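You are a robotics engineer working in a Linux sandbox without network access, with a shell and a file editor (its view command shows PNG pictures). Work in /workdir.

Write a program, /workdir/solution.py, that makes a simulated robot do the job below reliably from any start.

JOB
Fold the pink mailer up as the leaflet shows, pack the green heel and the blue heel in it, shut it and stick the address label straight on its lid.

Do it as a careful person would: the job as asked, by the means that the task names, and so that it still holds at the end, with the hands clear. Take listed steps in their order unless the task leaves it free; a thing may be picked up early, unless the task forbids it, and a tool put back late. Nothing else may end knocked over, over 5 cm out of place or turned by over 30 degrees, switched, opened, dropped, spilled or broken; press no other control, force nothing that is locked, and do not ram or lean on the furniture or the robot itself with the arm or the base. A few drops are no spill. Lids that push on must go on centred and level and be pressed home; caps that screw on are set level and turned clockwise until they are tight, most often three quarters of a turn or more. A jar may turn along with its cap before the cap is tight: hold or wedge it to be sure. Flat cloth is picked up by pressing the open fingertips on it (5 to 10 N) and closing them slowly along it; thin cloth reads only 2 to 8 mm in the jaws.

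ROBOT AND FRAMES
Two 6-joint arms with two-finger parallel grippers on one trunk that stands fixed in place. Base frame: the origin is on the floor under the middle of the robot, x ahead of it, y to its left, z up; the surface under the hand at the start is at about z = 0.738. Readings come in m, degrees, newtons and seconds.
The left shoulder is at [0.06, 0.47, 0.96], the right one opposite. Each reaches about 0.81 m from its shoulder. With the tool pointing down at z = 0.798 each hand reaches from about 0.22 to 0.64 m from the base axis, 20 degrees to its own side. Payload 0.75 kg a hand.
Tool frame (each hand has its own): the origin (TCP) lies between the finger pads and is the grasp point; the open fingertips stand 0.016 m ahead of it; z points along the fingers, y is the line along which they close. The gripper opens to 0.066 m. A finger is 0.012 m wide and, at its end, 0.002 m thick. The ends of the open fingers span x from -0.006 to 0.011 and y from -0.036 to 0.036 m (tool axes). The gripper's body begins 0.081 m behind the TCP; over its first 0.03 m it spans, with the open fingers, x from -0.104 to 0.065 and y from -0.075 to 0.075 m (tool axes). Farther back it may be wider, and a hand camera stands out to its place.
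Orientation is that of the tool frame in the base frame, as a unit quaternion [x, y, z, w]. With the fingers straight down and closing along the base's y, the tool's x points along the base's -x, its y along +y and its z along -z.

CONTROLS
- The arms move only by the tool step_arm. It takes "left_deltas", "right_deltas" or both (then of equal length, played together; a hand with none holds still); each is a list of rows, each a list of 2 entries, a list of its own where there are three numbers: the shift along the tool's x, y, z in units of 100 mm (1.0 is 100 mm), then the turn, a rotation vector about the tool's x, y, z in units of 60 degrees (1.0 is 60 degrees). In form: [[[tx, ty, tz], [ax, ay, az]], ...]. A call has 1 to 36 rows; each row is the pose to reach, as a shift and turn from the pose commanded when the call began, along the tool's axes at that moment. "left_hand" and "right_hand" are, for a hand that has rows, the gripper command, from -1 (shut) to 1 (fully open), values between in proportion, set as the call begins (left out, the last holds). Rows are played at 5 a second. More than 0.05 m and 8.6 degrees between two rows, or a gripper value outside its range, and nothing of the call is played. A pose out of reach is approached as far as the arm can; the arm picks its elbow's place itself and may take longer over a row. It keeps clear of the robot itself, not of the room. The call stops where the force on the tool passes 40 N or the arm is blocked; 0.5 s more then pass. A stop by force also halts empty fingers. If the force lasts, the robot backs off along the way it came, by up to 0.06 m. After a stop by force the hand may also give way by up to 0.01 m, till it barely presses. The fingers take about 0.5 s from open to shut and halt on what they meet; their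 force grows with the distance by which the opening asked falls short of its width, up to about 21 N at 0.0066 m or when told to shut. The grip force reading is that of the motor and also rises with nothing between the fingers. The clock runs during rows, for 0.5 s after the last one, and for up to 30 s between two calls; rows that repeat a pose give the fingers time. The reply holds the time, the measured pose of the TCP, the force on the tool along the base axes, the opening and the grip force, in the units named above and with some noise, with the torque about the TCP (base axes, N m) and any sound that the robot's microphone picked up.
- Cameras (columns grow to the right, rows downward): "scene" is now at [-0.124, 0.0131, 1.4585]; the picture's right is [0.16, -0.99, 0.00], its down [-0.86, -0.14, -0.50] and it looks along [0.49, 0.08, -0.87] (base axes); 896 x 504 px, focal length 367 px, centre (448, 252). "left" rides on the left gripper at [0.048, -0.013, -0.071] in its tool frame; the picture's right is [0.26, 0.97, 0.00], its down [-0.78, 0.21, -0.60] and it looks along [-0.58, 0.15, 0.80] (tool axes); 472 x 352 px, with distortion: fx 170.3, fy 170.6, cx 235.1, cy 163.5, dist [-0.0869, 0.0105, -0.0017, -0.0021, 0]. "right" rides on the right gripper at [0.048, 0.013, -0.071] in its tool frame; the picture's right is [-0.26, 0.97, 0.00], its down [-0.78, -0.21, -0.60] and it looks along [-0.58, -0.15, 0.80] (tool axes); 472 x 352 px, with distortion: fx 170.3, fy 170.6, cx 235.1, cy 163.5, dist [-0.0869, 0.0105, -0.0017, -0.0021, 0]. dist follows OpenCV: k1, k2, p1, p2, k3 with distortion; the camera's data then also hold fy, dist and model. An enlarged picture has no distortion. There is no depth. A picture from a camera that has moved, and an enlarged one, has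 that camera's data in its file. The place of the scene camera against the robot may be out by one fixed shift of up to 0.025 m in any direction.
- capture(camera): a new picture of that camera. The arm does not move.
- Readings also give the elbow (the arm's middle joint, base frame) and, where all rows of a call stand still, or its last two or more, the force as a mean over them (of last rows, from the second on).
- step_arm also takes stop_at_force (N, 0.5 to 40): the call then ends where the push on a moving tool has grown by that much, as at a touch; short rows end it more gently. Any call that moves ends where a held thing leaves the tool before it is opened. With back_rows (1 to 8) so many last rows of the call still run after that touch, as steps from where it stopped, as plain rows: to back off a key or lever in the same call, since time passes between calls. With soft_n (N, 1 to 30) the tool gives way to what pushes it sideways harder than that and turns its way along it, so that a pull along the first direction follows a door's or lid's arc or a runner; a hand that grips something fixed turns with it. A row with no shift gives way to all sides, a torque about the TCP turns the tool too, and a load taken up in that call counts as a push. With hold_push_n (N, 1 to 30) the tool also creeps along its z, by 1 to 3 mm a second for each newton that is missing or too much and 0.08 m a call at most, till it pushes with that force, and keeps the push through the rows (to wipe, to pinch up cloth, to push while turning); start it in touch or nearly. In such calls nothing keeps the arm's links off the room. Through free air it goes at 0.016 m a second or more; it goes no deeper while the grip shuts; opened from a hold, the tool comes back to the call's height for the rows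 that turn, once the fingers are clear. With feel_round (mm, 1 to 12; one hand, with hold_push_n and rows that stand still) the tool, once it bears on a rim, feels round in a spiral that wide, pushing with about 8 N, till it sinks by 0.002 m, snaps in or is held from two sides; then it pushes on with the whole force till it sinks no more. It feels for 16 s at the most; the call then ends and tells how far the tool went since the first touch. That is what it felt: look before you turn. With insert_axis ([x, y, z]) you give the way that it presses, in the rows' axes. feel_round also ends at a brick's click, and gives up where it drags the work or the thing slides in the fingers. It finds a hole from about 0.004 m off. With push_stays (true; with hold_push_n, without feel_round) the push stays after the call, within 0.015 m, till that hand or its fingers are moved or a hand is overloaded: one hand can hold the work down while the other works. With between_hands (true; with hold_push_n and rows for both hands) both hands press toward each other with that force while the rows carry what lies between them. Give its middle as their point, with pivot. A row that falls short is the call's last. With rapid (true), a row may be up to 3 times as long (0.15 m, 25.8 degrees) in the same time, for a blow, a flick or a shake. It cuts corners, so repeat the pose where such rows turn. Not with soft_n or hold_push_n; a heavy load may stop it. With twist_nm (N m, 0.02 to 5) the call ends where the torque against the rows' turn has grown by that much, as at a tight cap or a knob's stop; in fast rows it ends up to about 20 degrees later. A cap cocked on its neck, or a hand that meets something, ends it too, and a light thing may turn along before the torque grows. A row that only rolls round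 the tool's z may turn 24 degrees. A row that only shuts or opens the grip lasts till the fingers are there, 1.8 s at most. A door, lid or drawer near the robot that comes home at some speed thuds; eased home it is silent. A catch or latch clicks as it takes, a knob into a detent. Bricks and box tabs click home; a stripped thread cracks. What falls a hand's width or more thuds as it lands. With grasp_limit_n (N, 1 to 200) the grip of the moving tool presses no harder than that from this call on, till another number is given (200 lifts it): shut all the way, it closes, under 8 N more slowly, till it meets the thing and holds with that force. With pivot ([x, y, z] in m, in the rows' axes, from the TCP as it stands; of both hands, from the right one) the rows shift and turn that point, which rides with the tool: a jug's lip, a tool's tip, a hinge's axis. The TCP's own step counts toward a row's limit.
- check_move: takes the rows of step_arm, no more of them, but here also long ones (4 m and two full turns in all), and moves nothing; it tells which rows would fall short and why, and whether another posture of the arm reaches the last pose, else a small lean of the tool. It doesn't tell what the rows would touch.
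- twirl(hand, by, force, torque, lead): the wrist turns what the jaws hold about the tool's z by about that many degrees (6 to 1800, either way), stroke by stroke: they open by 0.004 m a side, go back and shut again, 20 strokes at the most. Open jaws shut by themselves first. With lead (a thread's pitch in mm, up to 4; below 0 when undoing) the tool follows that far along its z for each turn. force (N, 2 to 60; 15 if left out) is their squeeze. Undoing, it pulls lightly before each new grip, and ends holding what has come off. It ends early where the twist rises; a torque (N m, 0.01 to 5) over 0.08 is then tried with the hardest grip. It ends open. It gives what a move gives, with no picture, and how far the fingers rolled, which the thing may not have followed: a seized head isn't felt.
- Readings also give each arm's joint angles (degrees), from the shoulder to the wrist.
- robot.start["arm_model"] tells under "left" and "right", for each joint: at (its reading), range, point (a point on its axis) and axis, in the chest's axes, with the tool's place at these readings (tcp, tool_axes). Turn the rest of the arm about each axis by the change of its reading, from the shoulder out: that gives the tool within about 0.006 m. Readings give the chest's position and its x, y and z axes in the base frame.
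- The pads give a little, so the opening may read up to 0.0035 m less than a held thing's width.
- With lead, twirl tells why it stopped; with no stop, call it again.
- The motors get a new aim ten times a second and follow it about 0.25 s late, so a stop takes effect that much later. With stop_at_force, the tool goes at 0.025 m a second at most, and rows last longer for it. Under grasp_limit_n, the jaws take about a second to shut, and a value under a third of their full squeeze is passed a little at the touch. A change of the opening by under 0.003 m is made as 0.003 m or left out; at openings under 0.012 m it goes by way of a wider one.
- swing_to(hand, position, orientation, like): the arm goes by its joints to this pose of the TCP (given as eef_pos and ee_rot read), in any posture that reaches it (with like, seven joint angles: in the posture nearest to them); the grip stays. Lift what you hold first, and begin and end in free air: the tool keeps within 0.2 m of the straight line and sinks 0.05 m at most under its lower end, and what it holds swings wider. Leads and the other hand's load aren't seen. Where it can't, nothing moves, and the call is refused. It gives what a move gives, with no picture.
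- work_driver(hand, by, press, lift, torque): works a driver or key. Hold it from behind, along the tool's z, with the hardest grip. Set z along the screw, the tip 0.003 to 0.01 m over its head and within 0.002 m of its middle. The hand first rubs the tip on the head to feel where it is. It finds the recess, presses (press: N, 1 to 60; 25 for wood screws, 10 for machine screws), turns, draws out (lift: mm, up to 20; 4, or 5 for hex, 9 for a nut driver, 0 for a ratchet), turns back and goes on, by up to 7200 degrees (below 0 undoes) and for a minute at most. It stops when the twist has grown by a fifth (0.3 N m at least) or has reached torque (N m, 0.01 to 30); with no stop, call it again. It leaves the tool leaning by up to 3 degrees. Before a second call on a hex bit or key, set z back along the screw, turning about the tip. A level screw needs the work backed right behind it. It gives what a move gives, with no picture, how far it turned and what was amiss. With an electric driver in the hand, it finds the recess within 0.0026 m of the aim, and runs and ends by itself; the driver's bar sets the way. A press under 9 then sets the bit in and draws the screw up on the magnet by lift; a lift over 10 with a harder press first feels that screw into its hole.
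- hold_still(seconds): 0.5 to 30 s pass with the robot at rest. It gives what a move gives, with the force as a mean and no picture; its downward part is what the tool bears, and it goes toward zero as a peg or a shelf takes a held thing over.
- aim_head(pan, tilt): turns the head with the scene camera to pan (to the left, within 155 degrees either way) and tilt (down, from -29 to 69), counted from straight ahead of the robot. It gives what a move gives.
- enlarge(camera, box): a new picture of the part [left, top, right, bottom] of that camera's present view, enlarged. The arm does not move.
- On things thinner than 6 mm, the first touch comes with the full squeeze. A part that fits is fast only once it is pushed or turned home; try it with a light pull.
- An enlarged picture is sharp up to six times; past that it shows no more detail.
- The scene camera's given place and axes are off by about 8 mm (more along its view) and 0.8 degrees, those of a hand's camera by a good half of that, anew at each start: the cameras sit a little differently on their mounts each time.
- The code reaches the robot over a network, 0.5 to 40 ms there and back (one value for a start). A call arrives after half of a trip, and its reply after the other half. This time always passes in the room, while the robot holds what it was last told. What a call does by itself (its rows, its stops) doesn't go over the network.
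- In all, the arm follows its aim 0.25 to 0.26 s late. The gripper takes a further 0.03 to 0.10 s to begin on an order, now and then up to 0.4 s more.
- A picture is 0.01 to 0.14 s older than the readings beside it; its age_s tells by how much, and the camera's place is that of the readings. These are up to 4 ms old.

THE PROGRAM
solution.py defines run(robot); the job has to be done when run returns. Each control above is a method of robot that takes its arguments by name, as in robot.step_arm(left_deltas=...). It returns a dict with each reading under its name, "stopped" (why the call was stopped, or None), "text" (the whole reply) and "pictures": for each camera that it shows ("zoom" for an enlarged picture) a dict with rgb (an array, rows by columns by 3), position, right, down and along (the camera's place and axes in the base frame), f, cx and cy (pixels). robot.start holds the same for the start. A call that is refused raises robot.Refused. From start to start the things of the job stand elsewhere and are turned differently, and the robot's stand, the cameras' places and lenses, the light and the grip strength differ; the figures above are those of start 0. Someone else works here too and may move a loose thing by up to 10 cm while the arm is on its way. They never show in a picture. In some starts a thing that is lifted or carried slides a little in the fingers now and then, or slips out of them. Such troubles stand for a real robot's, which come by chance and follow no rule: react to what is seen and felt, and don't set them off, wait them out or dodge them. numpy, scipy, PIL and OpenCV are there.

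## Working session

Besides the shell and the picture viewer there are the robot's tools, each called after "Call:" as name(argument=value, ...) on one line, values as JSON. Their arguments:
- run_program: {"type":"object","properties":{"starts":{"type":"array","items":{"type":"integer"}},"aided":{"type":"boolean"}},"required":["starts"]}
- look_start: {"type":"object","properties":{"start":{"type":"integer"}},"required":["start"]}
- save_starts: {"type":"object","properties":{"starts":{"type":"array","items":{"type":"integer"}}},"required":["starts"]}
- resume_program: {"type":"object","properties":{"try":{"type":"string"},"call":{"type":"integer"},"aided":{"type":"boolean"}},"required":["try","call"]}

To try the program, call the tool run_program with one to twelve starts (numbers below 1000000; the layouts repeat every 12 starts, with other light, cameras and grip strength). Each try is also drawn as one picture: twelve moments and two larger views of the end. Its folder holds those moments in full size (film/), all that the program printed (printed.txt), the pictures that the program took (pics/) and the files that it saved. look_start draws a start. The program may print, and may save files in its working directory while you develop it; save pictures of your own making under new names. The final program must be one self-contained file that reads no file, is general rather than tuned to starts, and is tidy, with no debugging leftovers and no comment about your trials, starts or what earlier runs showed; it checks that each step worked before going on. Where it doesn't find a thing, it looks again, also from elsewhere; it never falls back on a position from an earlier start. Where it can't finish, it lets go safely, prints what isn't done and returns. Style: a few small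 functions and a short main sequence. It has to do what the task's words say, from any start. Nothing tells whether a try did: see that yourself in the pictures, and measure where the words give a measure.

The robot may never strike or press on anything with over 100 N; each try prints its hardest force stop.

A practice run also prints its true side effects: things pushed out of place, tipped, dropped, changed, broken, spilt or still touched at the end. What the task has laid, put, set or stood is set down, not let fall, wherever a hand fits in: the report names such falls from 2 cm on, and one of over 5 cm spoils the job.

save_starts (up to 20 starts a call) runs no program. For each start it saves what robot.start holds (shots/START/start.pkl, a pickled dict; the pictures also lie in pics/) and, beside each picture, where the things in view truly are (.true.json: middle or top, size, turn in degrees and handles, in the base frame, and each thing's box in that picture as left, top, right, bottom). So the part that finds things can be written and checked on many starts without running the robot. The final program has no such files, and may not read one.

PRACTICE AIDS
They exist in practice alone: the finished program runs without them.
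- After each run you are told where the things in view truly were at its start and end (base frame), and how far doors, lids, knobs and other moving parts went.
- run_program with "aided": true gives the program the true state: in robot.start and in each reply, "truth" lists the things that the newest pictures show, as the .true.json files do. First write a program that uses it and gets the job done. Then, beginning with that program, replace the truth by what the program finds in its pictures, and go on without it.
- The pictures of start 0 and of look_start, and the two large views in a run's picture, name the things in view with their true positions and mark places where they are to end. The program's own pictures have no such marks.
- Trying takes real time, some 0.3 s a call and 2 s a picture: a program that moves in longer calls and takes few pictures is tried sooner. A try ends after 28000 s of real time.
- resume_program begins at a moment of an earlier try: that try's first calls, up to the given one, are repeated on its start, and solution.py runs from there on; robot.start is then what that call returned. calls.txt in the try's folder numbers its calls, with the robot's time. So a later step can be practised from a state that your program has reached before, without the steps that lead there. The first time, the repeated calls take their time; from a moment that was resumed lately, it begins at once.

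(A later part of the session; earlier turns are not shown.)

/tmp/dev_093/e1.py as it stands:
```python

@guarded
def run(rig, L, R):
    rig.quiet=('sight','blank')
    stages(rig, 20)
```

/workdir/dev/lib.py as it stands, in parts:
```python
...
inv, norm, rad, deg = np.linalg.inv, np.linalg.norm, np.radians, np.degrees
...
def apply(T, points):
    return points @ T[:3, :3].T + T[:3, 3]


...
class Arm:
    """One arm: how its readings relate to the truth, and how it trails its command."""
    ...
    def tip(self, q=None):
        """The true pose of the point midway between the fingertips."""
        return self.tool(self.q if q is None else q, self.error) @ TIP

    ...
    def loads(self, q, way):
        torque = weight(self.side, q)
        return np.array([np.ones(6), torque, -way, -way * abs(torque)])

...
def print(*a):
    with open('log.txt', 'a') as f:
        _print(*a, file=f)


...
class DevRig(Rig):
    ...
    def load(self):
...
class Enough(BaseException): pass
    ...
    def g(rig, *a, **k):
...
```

```bash
cd /workdir/dev; cat p2_rig.py; sed -n 1,200p p5_moves.py
```

```text
# How far each joint rests off its command: fixed sag, sag per load, friction, friction per load.
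SERVO = rad([[0, 0.2, 0, 0, 0, 0], [0, 0.14, 0.12, 0.2, 0.2, 0], [0.17, 0.7, 0.4, 0.2, 0.25, 0.2], [0, 0.047, 0.04, 0, 0, 0]])
GIVE = rad([0.3, 0.14, 0.13, 1.15, 0.45, 0])


class Arm:
    """One arm: how its readings relate to the truth, and how it trails its command."""
    adrift = False

    def __init__(self, name):
        self.name, self.side = name, SIDE[name]
        self.error = np.zeros(18)
        self.servo = SERVO.copy()
        self.offset, self.push = np.zeros(3), np.zeros(3)
        self.command = self.goal = self.aim = self.q = self.width = None
        self.way = np.zeros(6)

    def base(self, error):
        return pose(shoulder(self.side)) @ small(error[6:12]) @ pose(-shoulder(self.side))

    def tool(self, q, error):
        return self.base(error) @ fk(self.side, q + error[:6])

    def tip(self, q=None):
        """The true pose of the point midway between the fingertips."""
        return self.tool(self.q if q is None else q, self.error) @ TIP

    def posture(self, tip):
        """Joint angles for a tip pose, with the wrist the way round that leaves the most room."""
        T = inv(self.base(self.error)) @ tip @ inv(TIP)
        both = [ik(self.side, T, vec(0, 0, 0, 0, k * 9, 0)) - self.error[:6] for k in (1, -1)]
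        return min(both, key=lambda q: abs(q[3]) + 0.3 * abs(q[5]) + 9 * (slack(np.r_[q[:2], 1, q[3:]]) < 12))

    def follow(self, tip, near):
        """The joints close to near that put the tip in place; its direction gives way at a limit or a straight wrist."""
        q, base = near.copy(), self.base(self.error)
        target = inv(base) @ tip
        for _ in range(12):
            T, points, dirs = links(self.side, q + self.error[:6])
            T = T @ TIP
            over = np.clip(q, LIMITS[:, 0] + 0.07, LIMITS[:, 1] - 0.07) - q
            J = np.vstack([np.cross(dirs, T[:3, 3] - points).T * 200, dirs.T, np.eye(6) * 0.08, np.diag(over != 0) * 3])
            e = np.r_[(target[:3, 3] - T[:3, 3]) * 200, rotvec(target[:3, :3] @ T[:3, :3].T), (near - q) * 0.08, over * 3]
            step = np.linalg.lstsq(J, e, rcond=None)[0]
            q += step * min(1, 0.3 / (abs(step).max() + 1e-9))
            if abs(step).max() < 2e-4:
                break
        return q

    def order(self, q, way):
        """The pose to command so that the joints come to q, moving in the directions way."""
        return fk(self.side, q - (self.servo * self.loads(q, way)).sum(0) + GIVE * (self.push @ jacobian(self.side, q)))

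    def loads(self, q, way):
        torque = weight(self.side, q)
        return np.array([np.ones(6), torque, -way, -way * abs(torque)])

    def rows(self, commands):
        moves = [inv(self.command) @ T for T in commands]
        self.command = commands[-1]
        return [[(D[:3, 3] * 10).tolist(), (rotvec(D[:3, :3]) * 3 / np.pi).tolist()] for D in moves]


class Rig:
    """The robot, moved by true fingertip poses."""

    def __init__(self, robot):
        self.robot = robot
        self.left, self.right = Arm('left'), Arm('right')
        self.arms = (self.left, self.right)
        self.sizes = {name: picture['rgb'].shape[1::-1] for name, picture in robot.start.get('pictures', {}).items()}
        self.clicks, self.angles, self.eye, self.backdrop, self.box = 0, {}, None, None, None
        self.note(robot.start)

    def note(self, reply):
        self.reply = reply
        self.clicks += reply['text'].count('click')
        for arm in self.arms:
            if arm.name + '_eef_pos' in reply:
                read = np.delete(rad(reply[arm.name + '_joint angles']), 2)
                M = Rotation.from_quat(reply[arm.name + '_ee_rot']).as_matrix()
                arm.q = ik(arm.side, pose(reply[arm.name + '_eef_pos'], M), read)
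                arm.width, arm.squeeze = reply[arm.name + '_width'], reply[arm.name + '_grip_force']
                arm.force = vec(*reply[arm.name + '_ft_force'])
        return reply

    def swing(self, arm, q):
        arm.command, arm.aim, arm.goal = arm.order(q, np.zeros(6)), q, arm.tip(q)
        arm.offset, arm.adrift = np.zeros(3), False
        self.note(self.robot.swing_to(
            hand=arm.name, position=arm.command[:3, 3].tolist(), like=np.insert(deg(q), 2, 0).tolist(),
            orientation=Rotation.from_matrix(arm.command[:3, :3]).as_quat().tolist()))

    def send(self, plans, grips=None, force=200):
        """Plays joint paths, {arm: (joints, ways)}, of equal length."""
        orders = {arm: [arm.command] for arm in plans}
        for row in zip(*([arm.order(*step) for step in zip(*plan)] for arm, plan in plans.items())):
            n = max(steps(done[-1], T, 0.045, 8) for done, T in zip(orders.values(), row))
            for done, T in zip(orders.values(), row):
                done += [blend(done[-1], T, (i + 1) / n) for i in range(n)]
        for i in range(1, len(done), 36):
            call = {arm.name + '_deltas': arm.rows(done[i:i + 36]) for arm, done in orders.items()}
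            call.update({arm.name + '_hand': float(np.clip(w / 0.033 - 1, -1, 1)) for arm, w in (grips or {}).items()})
            reply = self.note(self.robot.step_arm(**call, **({'grasp_limit_n': force} if grips else {})))
            self.trace(plans, reply)
            if reply['stopped'] or 'out of reach' in reply['text']:
                for arm in self.arms:
                    arm.command, arm.adrift = fk(arm.side, arm.q), True
                if 'left the tool' in reply['text'] and all(norm(self.miss(arm)) < 0.03 for arm in plans):
                    return self.send({arm: ([arm.aim] * 2, [arm.way] * 2) for arm in self.arms})
                self.halt()
                raise Failed(reply['stopped'] or 'a pose was out of reach')

    def halt(self):
        """Gives up the moves that were under way."""
        for arm in self.arms:
            arm.command, arm.aim, arm.goal, arm.adrift = fk(arm.side, arm.q), arm.q, arm.tip(), True
            arm.push, arm.offset = np.zeros(3), np.zeros(3)

    def trace(self, plans, reply):
        pass

    def play(self, paths, grips=None, rest=1, spare=12):
        """Runs the tips along paths, {arm: poses}; a hand may be turned off its pose by spare degrees."""
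        routes = {}
        for arm, path in paths.items():
            routes[arm] = [arm.aim]
            for T in path:
                q = arm.follow(pose(arm.offset) @ T, routes[arm][-1])
                if slack(q) < -2 or norm(rotvec(arm.tip(q)[:3, :3].T @ T[:3, :3])) > rad(spare):
                    raise Failed(f'the {arm.name} hand cannot reach {T[:3, 3].round(3)} {deg(q).round()}')
                routes[arm].append(q)
            arm.goal = path[-1]
        self.run({arm: route[1:] for arm, route in routes.items()}, grips, rest)

    def run(self, routes, grips=None, rest=1):
        count, plans = max(map(len, routes.values())) + rest, {}
        for arm, route in routes.items():
            joints, ways = route + route[-1:] * (count - len(route)), []
            for q in joints:
                arm.way, arm.aim = np.clip(arm.way + (q - arm.aim) / rad(0.05), -1, 1), q
                ways.append(arm.way)
            plans[arm] = (joints, ways)
        self.send(plans, grips)

    def travel(self, arm, T, grip=None):
        """A free move, even in the joints."""
        arm.offset = np.zeros(3)
        if arm.adrift:
            self.swing(arm, arm.aim)
        q = arm.follow(T, arm.posture(T))
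        n = int(max(steps(arm.goal, T, 0.028), deg(abs(q - arm.aim).max()) / 6) * 1.2) + 1
        arm.goal = T
        self.run({arm: list(np.linspace(arm.aim, q, n + 1)[1:])}, None if grip is None else {arm: grip})

    def go(self, arm, *poses, step=0.03, grip=None, rest=1, spare=12):
        path = [arm.goal]
        for T in poses:
            path += line(path[-1], T, step)
        self.play({arm: path[1:]}, None if grip is None else {arm: grip}, rest, spare)

    def grip(self, arm, width, rows=4, force=200):
        self.send({arm: ([arm.aim] * rows, [arm.way] * rows)}, {arm: width}, force)

    def other(self, arm):
        return self.left if arm is self.right else self.right

    def fingertip(self, arm, finger=0):
        return apply(inv(self.box) @ arm.tip(), vec(0, finger * arm.width / 2, 0)) * 1000

    def miss(self, arm):
        return arm.tip()[:3, 3] - arm.goal[:3, 3]

    def settle(self, arm, within=0.0008):
        """Takes out what friction has left of the way, in free air."""
        for _ in range(4):
            if norm(self.miss(arm)) < within:
                break
            arm.offset = arm.offset - 0.8 * self.miss(arm)
            self.play({arm: [arm.goal]})

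    def picture(self, camera, box):
        self.reply = self.robot.enlarge(camera=camera, box=[int(b) for b in box])
        return View(self.reply['pictures']['zoom'])

    def scene(self, points):
        """An enlarged scene picture that takes in these points."""
        pixels = np.clip(self.eye.project(points), 0, self.sizes['scene'])
        view = self.picture('scene', (*pixels.min(0), *pixels.max(0)))
        view.camera = self.eye.camera
        return view

    def from_hand(self, arm):
        view = self.picture(arm.name, (0, 0, *self.sizes[arm.name]))
        view.mount = inv(fk(arm.side, arm.q)) @ view.camera
        view.camera = arm.tool(arm.q, arm.error) @ small(arm.error[12:]) @ view.mount
        return view


# ---------------------------------------------------------------- moves on the mailer

OPEN = 66


def sd(a):
    return np.sin(rad(a))


def cd(a):
    return np.cos(rad(a))


def up(T, mm):
    return pose((0, 0, mm / 1000)) @ T


def hand(frame, p, lean, close, finger=0, width=OPEN):
    """A tip pose in mm of the frame. The hand leans by (x, y) degrees; finger = +-1 puts that finger's tip at p."""
    M = turn(np.cross(Z, rad(vec(*lean[:2], 0)))) @ axes(-Z, close)
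    return frame @ pose((vec(*p) - finger * width / 2 * M[:, 1]) / 1000, M)


def rest_pose(arm):
    return hand(np.eye(4), (300, -400 * arm.side, 1000), (0, 0), arm.side * X)


def aside(rig, arm, T):
    """T moved up and out to where the hand can turn clear of the mailer."""
    (x, y, z), (x0, y0, z0) = T[:3, 3], rig.box[:3, 3]
    return pose((np.clip(x, 0.27, max(x0 + 0.06, 0.3)), y0 - arm.side * max(arm.side * (y0 - y), 0.2), np.clip(z, z0 + 0.15, 1)), T[:3, :3])


def come(rig, arm, T, width=None):
    """Turns the hand, beside the mailer, the way that T has it."""
    rig.go(arm, aside(rig, arm, arm.goal), rest=0, spare=90)
    rig.travel(arm, aside(rig, arm, T), None if width is None else width / 1000)


def leave(rig, arm):
    """Lets go, draws the fingers back and takes the hand aside."""
    free = up(arm.goal, 10 * (arm.goal[2, 2] < -0.7))
    arm.push, arm.offset = np.zeros(3), np.zeros(3)
    if norm(aside(rig, arm, arm.goal) - arm.goal) > 0.02:
        if arm.squeeze > 3 and arm.width > 0.0005:
            rig.grip(arm, arm.width + 0.016)
        back = free @ pose((0, 0, -0.04))
        high = up(back, max(0, 110 - 1000 * (back - rig.box)[2, 3]))
        rig.go(arm, arm.goal, free, blend(free, back, 0.25), back, high, aside(rig, arm, high), spare=90)


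def bear(rig, arm, force):
    """Adjusts the downward push of a hand that stands on the card."""
    for _ in range(4):
        if abs(arm.force[2] - force) > 3:
            arm.push[2] -= 0.7 * (force - arm.force[2])
            rig.play({arm: [arm.goal]}, rest=2)


def land(rig, arm, T):
    """Sets a fingertip lightly on the table."""
    rig.go(arm, up(T, 6))
    rig.settle(arm)
    for force in (3, 5, 7, 9):
        arm.push = -force * Z
        rig.go(arm, T, step=0.002, rest=2)
        if rig.miss(arm)[2] < 0.0013:
            break
    rig.mark(f'landed{force}', arm)
    arm.offset[2] -= (force - 3) * GIVE @ jacobian(arm.side, arm.q)[2] ** 2
    arm.push = -3 * Z


def press(rig, arm, T, force, width=OPEN, high=100):
    come(rig, arm, T, width)
    rig.go(arm, up(T, high), up(T, 6))
    rig.settle(arm)
    arm.push = vec(0, 0, -0.6 * force)
    rig.go(arm, T, step=0.002, rest=2)
    bear(rig, arm, force)


def hold(rig, arm, x, y, lean, force=20, width=OPEN, flip=1):
    """Holds the card down with both fingertips."""
    press(rig, arm, hand(rig.box, (x, y, 3.5 + 4.8 * sd(lean)), (arm.side * lean, 0), flip * arm.side * Y), force, width)


def lift_off(rig, arm, mm=100):
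    arm.push = np.zeros(3)
    rig.go(arm, arm.goal, up(arm.goal, 10), up(arm.goal, mm))


def drag(rig, target, spot):
    """Drags the mailer under the left fingertips, a short way at a time, till the spot is where the target has it."""
    arm, T, force = rig.left, hand(rig.box, spot, (0, 0), rig.box[1, :3]), 15
    way = (target - rig.box)[:3] @ vec(*spot, 1000) / 1000
    press(rig, arm, T, force, high=70)
    arm.push[:2] = 0.45 * force * unit(way[:2])
    for leg in line(T, pose(way) @ T):
        rig.go(arm, leg, step=0.008, rest=0)
        rig.mark('leg', arm)
        bear(rig, arm, force)
    rig.box = pose(way) @ rig.box


def swivel(rig, angle):
    """Turns the flat blank by pushing on a side edge of its tuck flap."""
    arm, side, pivot = rig.left, np.sign(angle), pose((0, -0.06, 0))

    def at(share, gap=0):
        box = rig.box @ pivot @ pose(M=rz(share * angle)) @ inv(pivot)
        return hand(pose(apply(box, vec(side * (78 + gap), 238, 0) / 1000)), (0, 0, 0), (-8, 14) if side > 0 else (0, -3), -X)
    come(rig, arm, at(0, 7), 0)
    rig.go(arm, up(at(0, 7), 60), rest=0)
    land(rig, arm, at(0, 7))
    arm.push = vec(0, 3 * side, -4)
    for share in np.linspace(0, 1, int(abs(angle) / rad(10)) + 2)[1:]:
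        rig.go(arm, at(share), step=0.008)
        rig.mark('swivel', arm)
    rig.box = rig.box @ pivot @ pose(M=rz(angle)) @ inv(pivot)


def place_blank(rig, target):
    angle = yaw_of(inv(rig.box) @ target)
    roomy = pose((0, -0.1 * min(angle, 0), 0)) @ target
    if abs(angle) > rad(3) and norm((roomy - rig.box) @ vec(0, 0.07, 0, 1)) < 0.025:
        swivel(rig, angle)
    else:
        drag(rig, roomy, (0, 70, 3.5))


def prise(rig, arm, hinge, out, length, close, angle, force):
    """Lifts a flat flap by the friction of one fingertip that the gripper presses against its edge."""
    finger, holder, way = np.sign(close @ out), rig.other(arm), rig.box[:3, :3] @ out

    def at(a, gap, z=0):
        return hand(rig.box, hinge + (length * cd(a) + gap) * out + (length * sd(a) + z) * Z, 6 * out, close, finger)
    come(rig, arm, at(0, 4), OPEN)
    rig.go(arm, at(0, 10, 90), at(0, 10, 20), rest=0)
    land(rig, arm, at(0, 5))
    arm.push, holder.push[:2] = -2 * Z - 1.4 * force * way, 1.4 * force * way[:2]
    rig.play({arm: [at(0, 1.5)], holder: [holder.goal]})
    rig.grip(arm, 0, force=force)
    rig.mark('edge', *rig.arms)
    reached = 0
    for a in range(6, angle + 12, 6):
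        arm.push = -1.4 * force * (way * cd(a) + Z * sd(a))
        rig.go(arm, at(a, 1.5), step=0.002, rest=0)
        rig.mark(f'arc{a}', arm)
        if arm.width < 0.003 or arm.squeeze < 0.5:
            break
        reached = deg(np.arcsin(min(rig.fingertip(arm, finger)[2] / length, 1)))
        if reached > angle:
            break
    arm.push, holder.push[:2] = np.zeros(3), 0
    rig.play({arm: line(arm.goal, at(0, 6, length * sd(reached) + 5), 0.006), holder: [holder.goal]}, {arm: OPEN / 1000})
    return reached


def behind(hinge, out, length, a):
    """Where a fingertip stands to push a flap from behind at angle a."""
    if a < 90:
        depth = np.interp(a, (40, 90), (20, 10))
        return hinge + ((length + 1.5) * cd(a) + 1.5 * sd(a) - 0.3 * depth * cd(a)) * out + max(length * sd(a) - depth, 5) * Z
    return hinge + ((length - 10) * cd(a) + 1.5 * sd(a)) * out + ((length - 10) * sd(a) + 1.5 - 1.5 * cd(a)) * Z


def pinch(rig, arm, least=0.5):
    rig.grip(arm, 0)
    rig.mark('pinch', arm)
    if arm.width < least / 1000:
        raise Failed(f'the {arm.name} fingers came up empty')


def grip_tuck(rig):
    arm, hinge = rig.left, vec(50, 220, 0)
    path = [hinge + (0, 60, 40), hinge + (0, 60, 3.5), hinge + (0, 49, 3.5)] + [behind(hinge, Y, 54, a) for a in range(18, 80, 10)]
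    path = [hand(rig.box, p, (0, 12), -Y, -1) for p in path]
    come(rig, arm, path[0], OPEN)
    rig.go(arm, up(path[0], 30))
    rig.go(arm, *path[:2], step=0.008)
    rig.settle(arm, 0.0015)
    rig.go(arm, *path[2:], step=0.008)
    rig.go(arm, hand(rig.box, hinge + (0, 32 * cd(78), 32 * sd(78)), (0, 12), -Y), grip=0, step=0.011)
    pinch(rig, arm)


def tuck_pose(rig, floor, back, tuck):
    """The pinch on the tuck flap at these angles of the floor (about its front crease), the back wall and the flap."""
    places = folded({FRONT: floor, BACK: back, TUCK: tuck})
    p = apply(inv(places[FRONT]), apply(places[TUCK], vec(50, 252, 1.5)) + places[BACK][:3, 1])
    return hand(rig.box, p, (0, 90 - floor - back - tuck), rz(rad(-0.7 * max(back - 105, 0))) @ -Y)


def carry_tuck(rig, stages):
    rig.go(rig.left, *[tuck_pose(rig, *stage) for stage in stages], step=0.012)
    rig.mark('carry', rig.left)
```

```bash
cd /workdir/dev; cat d_dev.py x_common.py e1.py build.py
```

```text
# ---------------------------------------------------------------- DEV
import pickle, base64, zlib, time
np.set_printoptions(precision=1, suppress=True, linewidth=200)
_print = print


def print(*a):
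    with open('log.txt', 'a') as f:
        _print(*a, file=f)


def ints(v): return '(' + ','.join(str(int(round(x))) for x in v) + ')'


NAMES = ['front wall', 'back wall', 'lid', 'tuck flap'] + [s + ' ' + n for s in ('left', 'right') for n in ('front ear', 'back ear', 'outer wall', 'wall top', 'inner wall', 'lid wing')]
SHORT = ['F', 'B', 'L', 'T'] + [s + n for s in 'lr' for n in ('fe', 'be', 'o', 't', 'i', 'w')]
KEYS = [('front', 0), ('back', 0), ('lid', 0), ('tuck', 0)] + [(k, s) for s in (-1, 1) for k in ('front ear', 'back ear', 'outer', 'top', 'inner', 'wing')]
PIV = {'': (0, 0), ' front wall': (0, -54), ' back wall': (0, 54), ' right outer wall': (88.3, 0), ' left outer wall': (-88.3, 0)}
CEN = {' front wall': (0, -84), ' lid': (0, 167.6), ' right outer wall': (118.75, 0), ' left outer wall': (-118.75, 0), ' right inner wall': (185, 0), ' left inner wall': (-185, 0), ' back wall': (0, 84.65)}


def things(reply): return {t['name']: t for t in reply.get('truth') or []}


def true_box(reply):
    tr = things(reply)
    if 'pink mailer' not in tr:
        if 'pink mailer lid' in tr and tr['pink mailer lid']['now'] > 85 and 'pink mailer front wall' in tr:
            w = tr['pink mailer front wall']
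            return flat_pose(*w['pivot'][:2], rad(tr['pink mailer lid'].get('yaw', -90)), w['pivot'][2]) @ pose((0, .054, 0)) if 0 else None
        return None
    m = tr['pink mailer']
    pairs = [(v, tr['pink mailer' + k].get('pivot', m['centre'])[:2]) for k, v in PIV.items() if 'pink mailer' + k in tr]
    pairs += [(v, tr['pink mailer' + k]['centre'][:2]) for k, v in CEN.items() if 'pink mailer' + k in tr and abs(tr['pink mailer' + k]['centre'][2] - m['centre'][2]) < .0015 and abs(tr['pink mailer' + k]['now']) < 2]
    A, B = np.array(pairs, float).transpose(1, 0, 2)
    x = least_squares(lambda x: np.r_[(A @ rz(x[2])[:2, :2].T + x[:2] - B * 1000).ravel(), deg(x[2]) - m['yaw']], vec(*m['centre'][:2], rad(m['yaw']) / 1000) * 1000).x
    return flat_pose(x[0] / 1000, x[1] / 1000, x[2], m['centre'][2] - 0.0015)


def true_angles(reply):
    tr = {k.replace('pink mailer ', ''): t for k, t in things(reply).items()}
    ang = {k: tr[n]['now'] for n, k in zip(NAMES, KEYS) if n in tr}
    if 'lid' not in tr and 'right lid wing' in tr and 'pink mailer' in tr and tr['right lid wing']['now'] > 30:
        w = tr['right lid wing']; c = apply(inv(true_box(reply)), vec(*w['centre'])) * 1000
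        ang[LID] = deg(np.arctan2(55 - c[1], c[2] - 62.8) - np.arctan2(23.2 * np.sin(rad(w['now'])), 53))
    return ang


def off3(E): return f"{E[0, 3] * 1000:.1f} {E[1, 3] * 1000:.1f} {deg(yaw_of(E)):.1f}"


class DevRig(Rig):
    log = []
    stage, gauge, quiet, seen_q, n = 0, None, (), [], 0
    expected, looks = {}, 0
    trust = 'eyes'          # or 'truth'

    @property
    def fake(self): return type(self.robot._r).__name__ == 'Fake'

    def trace(self, plans, reply):
        DevRig.clock = reply.get("clock", 0)
        self.log.append(({a.name: (a.q.copy(), a.aim.copy(), a.way.copy(), a.command.copy(), a.offset.copy(), a.force.copy()) for a in plans}))
        for l in reply['text'].split('\n'):
            if l and not l.startswith(('left_', 'right_', 'chest', 'head', 'clock', 'right joints', 'left joints', 'stops so')):
                print('   !', l[:150])
        b = self.true()
        if b is not None:
            last = getattr(DevRig, 'last', b)
            if not near(b, last, 4, 2): print(f'   ~ box moved {off3(inv(last) @ b)} call {self.robot.count}', *[a.name[0] + ints(self.fingertip(a)) for a in plans])
            DevRig.last = b

    def true(self):
        b = true_box(self.reply)
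        if b is None or self.gauge is None: return None
        b = self.gauge @ b
        b[2, 3] = self.table
        return b

    def say(self, tag, *arms):
        s = tag
        B = np.eye(4) if self.box is None else inv(self.box)
        for a in arms:
            s += f' | {a.name[0]} {ints(apply(B, a.tip()[:3, 3]) * 1000)} m{ints(B[:3, :3] @ self.miss(a) * 1000)} F{ints(B[:3, :3] @ a.force)} w{a.width * 1000:.1f} g{getattr(a, "squeeze", 0)}'
        ang = true_angles(self.reply)
        s += ' | ' + ' '.join(f"{n}{ang[k]:.0f}" for n, k in zip(SHORT, KEYS) if k in ang and abs(ang[k]) > 1.6 and (n in "LT" or abs(ang[k] - 90) > 2.6))
        if self.true() is not None:
            tilt = things(self.reply)['pink mailer']['tilt']
            s += f" | off {off3(B @ self.true())}" + (f" t{tilt}" if tilt else '')
        print(s)

    def run(self, routes, grips=None, rest=1):
        for a, r in routes.items(): DevRig.seen_q += [(a.name[0], *deg(q)) for q in r]
        if self.fake: self.robot._r.check(routes, grips)
        super().run(routes, grips, rest)

    def joints_report(self, tag):
        for n in 'lr':
            Q = np.array([q[1:] for q in DevRig.seen_q if q[0] == n])
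            if len(Q): print('#', tag, n, 'q3>%.0f |q4|<%.0f q5 %.0f..%.0f q6 %.0f..%.0f q2<%.0f' % (Q[:, 2].min(), abs(Q[:, 3]).max(), Q[:, 4].min(), Q[:, 4].max(), Q[:, 5].min(), Q[:, 5].max(), Q[:, 1].max()))
        DevRig.seen_q = []

    def mark(self, tag, *arms):
        if not tag.startswith(self.quiet): self.say('  ' + tag, *arms)

    def keep(self, tag, view, **more):
        DevRig.n += 1
        cv2.imwrite(f's{DevRig.n:03d}_{tag.replace(" ", "_")}.png', view.rgb[..., ::-1].astype(np.uint8))
        pickle.dump(dict(camera=view.camera, f=view.f, centre=view.centre, truth=self.reply.get('truth'), gauge=self.gauge, true=self.true(), stage=self.stage, **more),
                    open(f's{DevRig.n:03d}_{tag.replace(" ", "_")}.pkl', 'wb'))

    def scene(self, points):
        view = super().scene(points)
        if not self.fake: self.keep(f'st{self.stage}', view, box=self.box, angles=dict(self.angles), expected=self.expected)
        return view

    def from_hand(self, arm):
        view = super().from_hand(arm)
        if not self.fake and self.stage: self.keep(f'st{self.stage}_{arm.name}', view, box=self.box, angles=dict(self.angles), expected=self.expected)
        return view

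    def track(self, view, box, angles, doubtful):
        if self.fake: return box, angles, 1
        t = time.process_time()
        b, a, cover = track(view, box, angles, doubtful)
        tb, ta = self.true(), true_angles(self.reply)
        print(f' look s{DevRig.n} {time.process_time() - t:.0f}s cover {cover:.2f} moved {off3(inv(box) @ b)}', '' if tb is None else 'err ' + off3(inv(tb) @ b),
              ' '.join(f"{n}{a.get(k, 0):.0f}" + (f"/{ta[k]:.0f}" if k in ta and abs(ta[k] - a.get(k, 0)) > 4 else '') for n, k in zip(SHORT, KEYS)
                       if k in doubtful or (k in ta and abs(ta[k] - a.get(k, 0)) > 6)))
        if self.trust == 'truth':
            return (b if tb is None else tb), {k: ta.get(k, angles[k]) for k in angles}, 1
        return b, a, cover

    def passed(self, what):
        if what == 'survey' and true_box(self.reply) is not None:
            self.gauge = self.box @ inv(true_box(self.reply))
            print('gauge', off3(inv(true_box(self.reply)) @ self.box), f'z {self.gauge[2, 3] * 1000:.1f}')
        if what == 'survey': self.table = self.box[2, 3]; cv2.imwrite('backdrop.png', self.backdrop.rgb[..., ::-1].astype(np.uint8))
        if self.fake: self.joints_report(what)
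        print(f'== {self.stage} {what} ok, call {self.robot.count}, t {getattr(DevRig, "clock", 0):.0f}')

    def again(self, what):
        if what != 'placing the mailer': print('AGAIN', what)

    def shot(self, tag, *arms):
        if not self.fake: self.scene(BENCH)
        self.say(f'  {tag} s{DevRig.n}', *arms)

    def save(self, name):
        state = {k: v for k, v in self.__dict__.items() if k not in ('robot', 'reply', 'arms')}
        self.eye.rgb = None
        state['backdrop'] = {'_obj': 'View', **self.backdrop.__dict__, 'rgb': cv2.imencode('.jpg', self.backdrop.rgb.astype(np.uint8), [1, 97])[1]}
        pickle.dump(zlib.compress(pickle.dumps({k: ({'_obj': type(v).__name__, **v.__dict__} if hasattr(v, '__dict__') else v) for k, v in state.items()})), open(f'state_{name}.pkl', 'wb'))
        open('states.txt', 'a').write(f'STATE {name} after call {self.robot.count}\n')

    def load(self):
        for k, v in pickle.loads(zlib.decompress(base64.b64decode(STATE))).items():
            if isinstance(v, dict) and '_obj' in v:
                o = globals()[v['_obj']].__new__(globals()[v['_obj']])
                o.__dict__.update({a: b for a, b in v.items() if a != '_obj'})
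                v = o
            setattr(self, k, v)
        self.arms = (self.left, self.right)
        self.backdrop.rgb = np.float32(cv2.imdecode(self.backdrop.rgb, 1))
        cv2.imwrite('backdrop.png', self.backdrop.rgb[..., ::-1].astype(np.uint8))
        if self.fake: self.robot._r.attach(self)


class Counted:
    def __init__(self, robot, count=0):
        self._r, self.count, self.start, self.Refused = robot, count, robot.start, robot.Refused

    def __getattr__(self, k):
        f = getattr(self._r, k)

        def call(**kw):
            self.count += 1
            return f(**kw)
        return call


_look = look


def look(rig, expected={}):
    if Staged.i < rig.stage: return
    DevRig.expected = expected
    DevRig.looks += 1
    _look(rig, expected)


def guarded(body):
    def run(robot):
        rig = DevRig(Counted(robot, COUNT))
        if STATE: rig.load()
        try:
            body(rig, *rig.arms)
        except (Failed, robot.Refused) as e:
            print('FAILED', e)
            if rig.fake: raise
            if rig.box is not None: rig.shot('failed', *rig.arms)
        pickle.dump(rig.log, open('log.pkl', 'wb'))
    return run


class Enough(BaseException): pass


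def staged(f):
    def g(rig, *a, **k):
        if Staged.i == rig.stage:
            if rig.stage > Staged.last: raise Enough
            n = DevRig.looks
            f(rig, *a, **k)
            if DevRig.looks > n + 1 and a[0] != 'place the mailer': print('AGAIN x', DevRig.looks - n, a[0]) if not ('side' in a[0][-5:] and 'lock' in a[0] and DevRig.looks == n + 2) else 0
            rig.passed(a[0] if a else 'survey')
            rig.stage += 1
            rig.save(rig.stage)
        Staged.i += 1
    return g


class Staged: i, last = 99, 99
attempt, survey = staged(attempt), staged(survey)


def stages(rig, last=99):
    Staged.i, Staged.last = 0, last
    try:
        for _, part in JOB: part(rig)
    except Enough: pass

def Bv(rig, *v): return rig.box[:3, :3] @ vec(*v)
def onpanel(rig, A, finger, name):
    b = rig.true()
    if b is None: b = rig.box
    return apply(inv(folded({**rig.angles, **true_angles(rig.reply)})[name]), apply(inv(b) @ A.tip(), vec(0, finger * A.width / 2, 0)) * 1000)

@guarded
def run(rig, L, R):
    rig.quiet=('sight','blank','misfits')
    stages(rig, 30)
"""build.py exp.py [run_dir state_name]: concatenates the parts into ../solution.py"""
import sys, glob, base64, pickle, re, os
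os.chdir(os.path.dirname(os.path.abspath(__file__)))
src=''.join(open(f).read() for f in sorted(glob.glob('p[0-9]*_*.py'),key=lambda f:f.split('_')[0].ljust(4,'0')))+open('d_dev.py').read()+open('x_common.py').read()
if len(sys.argv)>2:
    run=sys.argv[2]
    n=re.findall(rf'STATE {sys.argv[3]} after call (\d+)',open(f'../runs/{run}/states.txt').read())[-1]
    src+=f"\nSTATE={base64.b64encode(pickle.load(open(f'../runs/{run}/state_{sys.argv[3]}.pkl','rb')))!r}\nCOUNT={n}\n"
    print('resume',run,'call',n)
else: src+="\nSTATE=None\nCOUNT=0\n"
open('lib.py','w').write(src)
open('../solution.py','w').write(src+open(sys.argv[1]).read())
```

```bash
cd /workdir/dev; cat > t9.py <<'E'
import sys,glob,pickle,zlib
from lib import *
import builtins
for d in sorted(glob.glob('../runs/'+sys.argv[1])):
    log=pickle.load(open(d+'/log.pkl','rb'))
    try: st=pickle.loads(zlib.decompress(pickle.load(open(d+'/state_7.pkl','rb'))))
    except Exception: st=pickle.loads(zlib.decompress(pickle.load(open(d+'/state_8.pkl','rb'))))
    L=Arm('left'); L.__dict__.update({k:v for k,v in st['left'].items() if k!='_obj'})
    box=st['box']; out=[]
    for e in log:
        if 'left' not in e: continue
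        q,aim,way,cmd,off,F=e['left']
        p=apply(inv(box),L.tip(q)[:3,3])*1000; g=apply(inv(box),L.tip(aim)[:3,3])*1000
        if abs(g[0])<3 and 0<g[1]<16 and 18<g[2]<35:
            out.append(f"{deg(np.arctan2(p[2]-1.5,p[1]-54)):.1f}({norm(F):.0f})")
        elif out: break
    builtins.print(d[8:],' '.join(out))
E
python3 t9.py '104*'; python3 t9.py '095*';  python3 t9.py '10[0-3]*'
```

```text
104_start48 144.7(28) 147.4(28) 148.5(23) 149.9(24) 152.2(27)
104_start49 142.9(23) 145.7(28) 147.4(23) 148.6(26) 150.8(25) 154.3(26)
104_start50 143.5(18) 145.1(16) 146.4(15) 147.6(19) 149.2(18) 150.4(23) 151.4(20) 153.5(25)
104_start51 144.0(26) 146.5(27) 148.1(22) 149.4(24) 151.9(25) 155.4(26)
104_start52 143.5(21) 145.8(24) 147.5(21) 149.6(27) 151.9(22) 154.4(22)
104_start53 144.6(28) 146.8(25) 148.6(23) 149.8(25) 151.7(24) 155.1(25)
104_start54 144.1(27) 146.2(21) 147.8(22) 149.4(24) 151.6(24) 155.1(27)
104_start55 143.8(28) 146.6(29) 147.8(24) 149.6(25) 151.7(25) 157.3(25)
104_start56 143.1(25) 146.0(28) 147.4(23) 148.6(24) 151.0(24) 154.3(26)
104_start57 141.9(23) 144.5(22) 146.3(22) 147.7(23) 150.5(27) 154.4(24)
104_start58 143.1(20) 145.2(22) 147.5(24) 149.1(25) 150.9(25) 153.1(24)
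104_start59 143.3(26) 146.2(29) 147.4(22) 149.7(22) 152.1(24)
095_start36 142.3(16) 144.7(15) 146.0(16)
095_start37 139.9(13) 142.1(16) 143.7(11) 145.3(17) 146.8(20)
095_start38 138.5(14) 140.6(11) 141.9(14) 142.8(12) 144.9(17) 146.1(15)
095_start39 139.0(16) 141.0(8) 142.1(11) 142.6(12) 144.6(17) 146.2(15)
095_start40 140.8(16) 142.4(11) 143.8(11) 144.7(12) 146.0(13)
095_start41 141.1(13) 142.8(10) 144.9(16) 145.4(11) 146.9(14)
095_start42 140.8(15) 142.0(10) 143.6(12) 144.4(10) 145.6(14)
095_start43 139.8(15) 142.3(16) 143.0(13) 144.3(14) 145.9(14)
095_start44 139.3(15) 141.1(10) 143.2(15) 144.5(10) 145.6(11)
095_start45 139.6(16) 141.8(14) 143.7(15) 143.9(11) 145.9(17)
095_start46 140.1(16) 142.1(12) 143.7(14) 144.6(13) 146.2(18)
095_start47 140.5(17) 143.4(17) 145.0(17) 146.1(13)Traceback (most recent call last):
  File "/workdir/dev/t9.py", line 6, in <module>
    try: st=pickle.loads(zlib.decompress(pickle.load(open(d+'/state_7.pkl','rb'))))
                                                     ~~~~^^^^^^^^^^^^^^^^^^^^^^^
FileNotFoundError: [Errno 2] No such file or directory: '../runs/100_start41/state_7.pkl'

During handling of the above exception, another exception occurred:

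Traceback (most recent call last):
  File "/workdir/dev/t9.py", line 7, in <module>
    except Exception: st=pickle.loads(zlib.decompress(pickle.load(open(d+'/state_8.pkl','rb'))))
                                                                  ~~~~^^^^^^^^^^^^^^^^^^^^^^^
FileNotFoundError: [Errno 2] No such file or directory: '../runs/100_start41/state_8.pkl'
```

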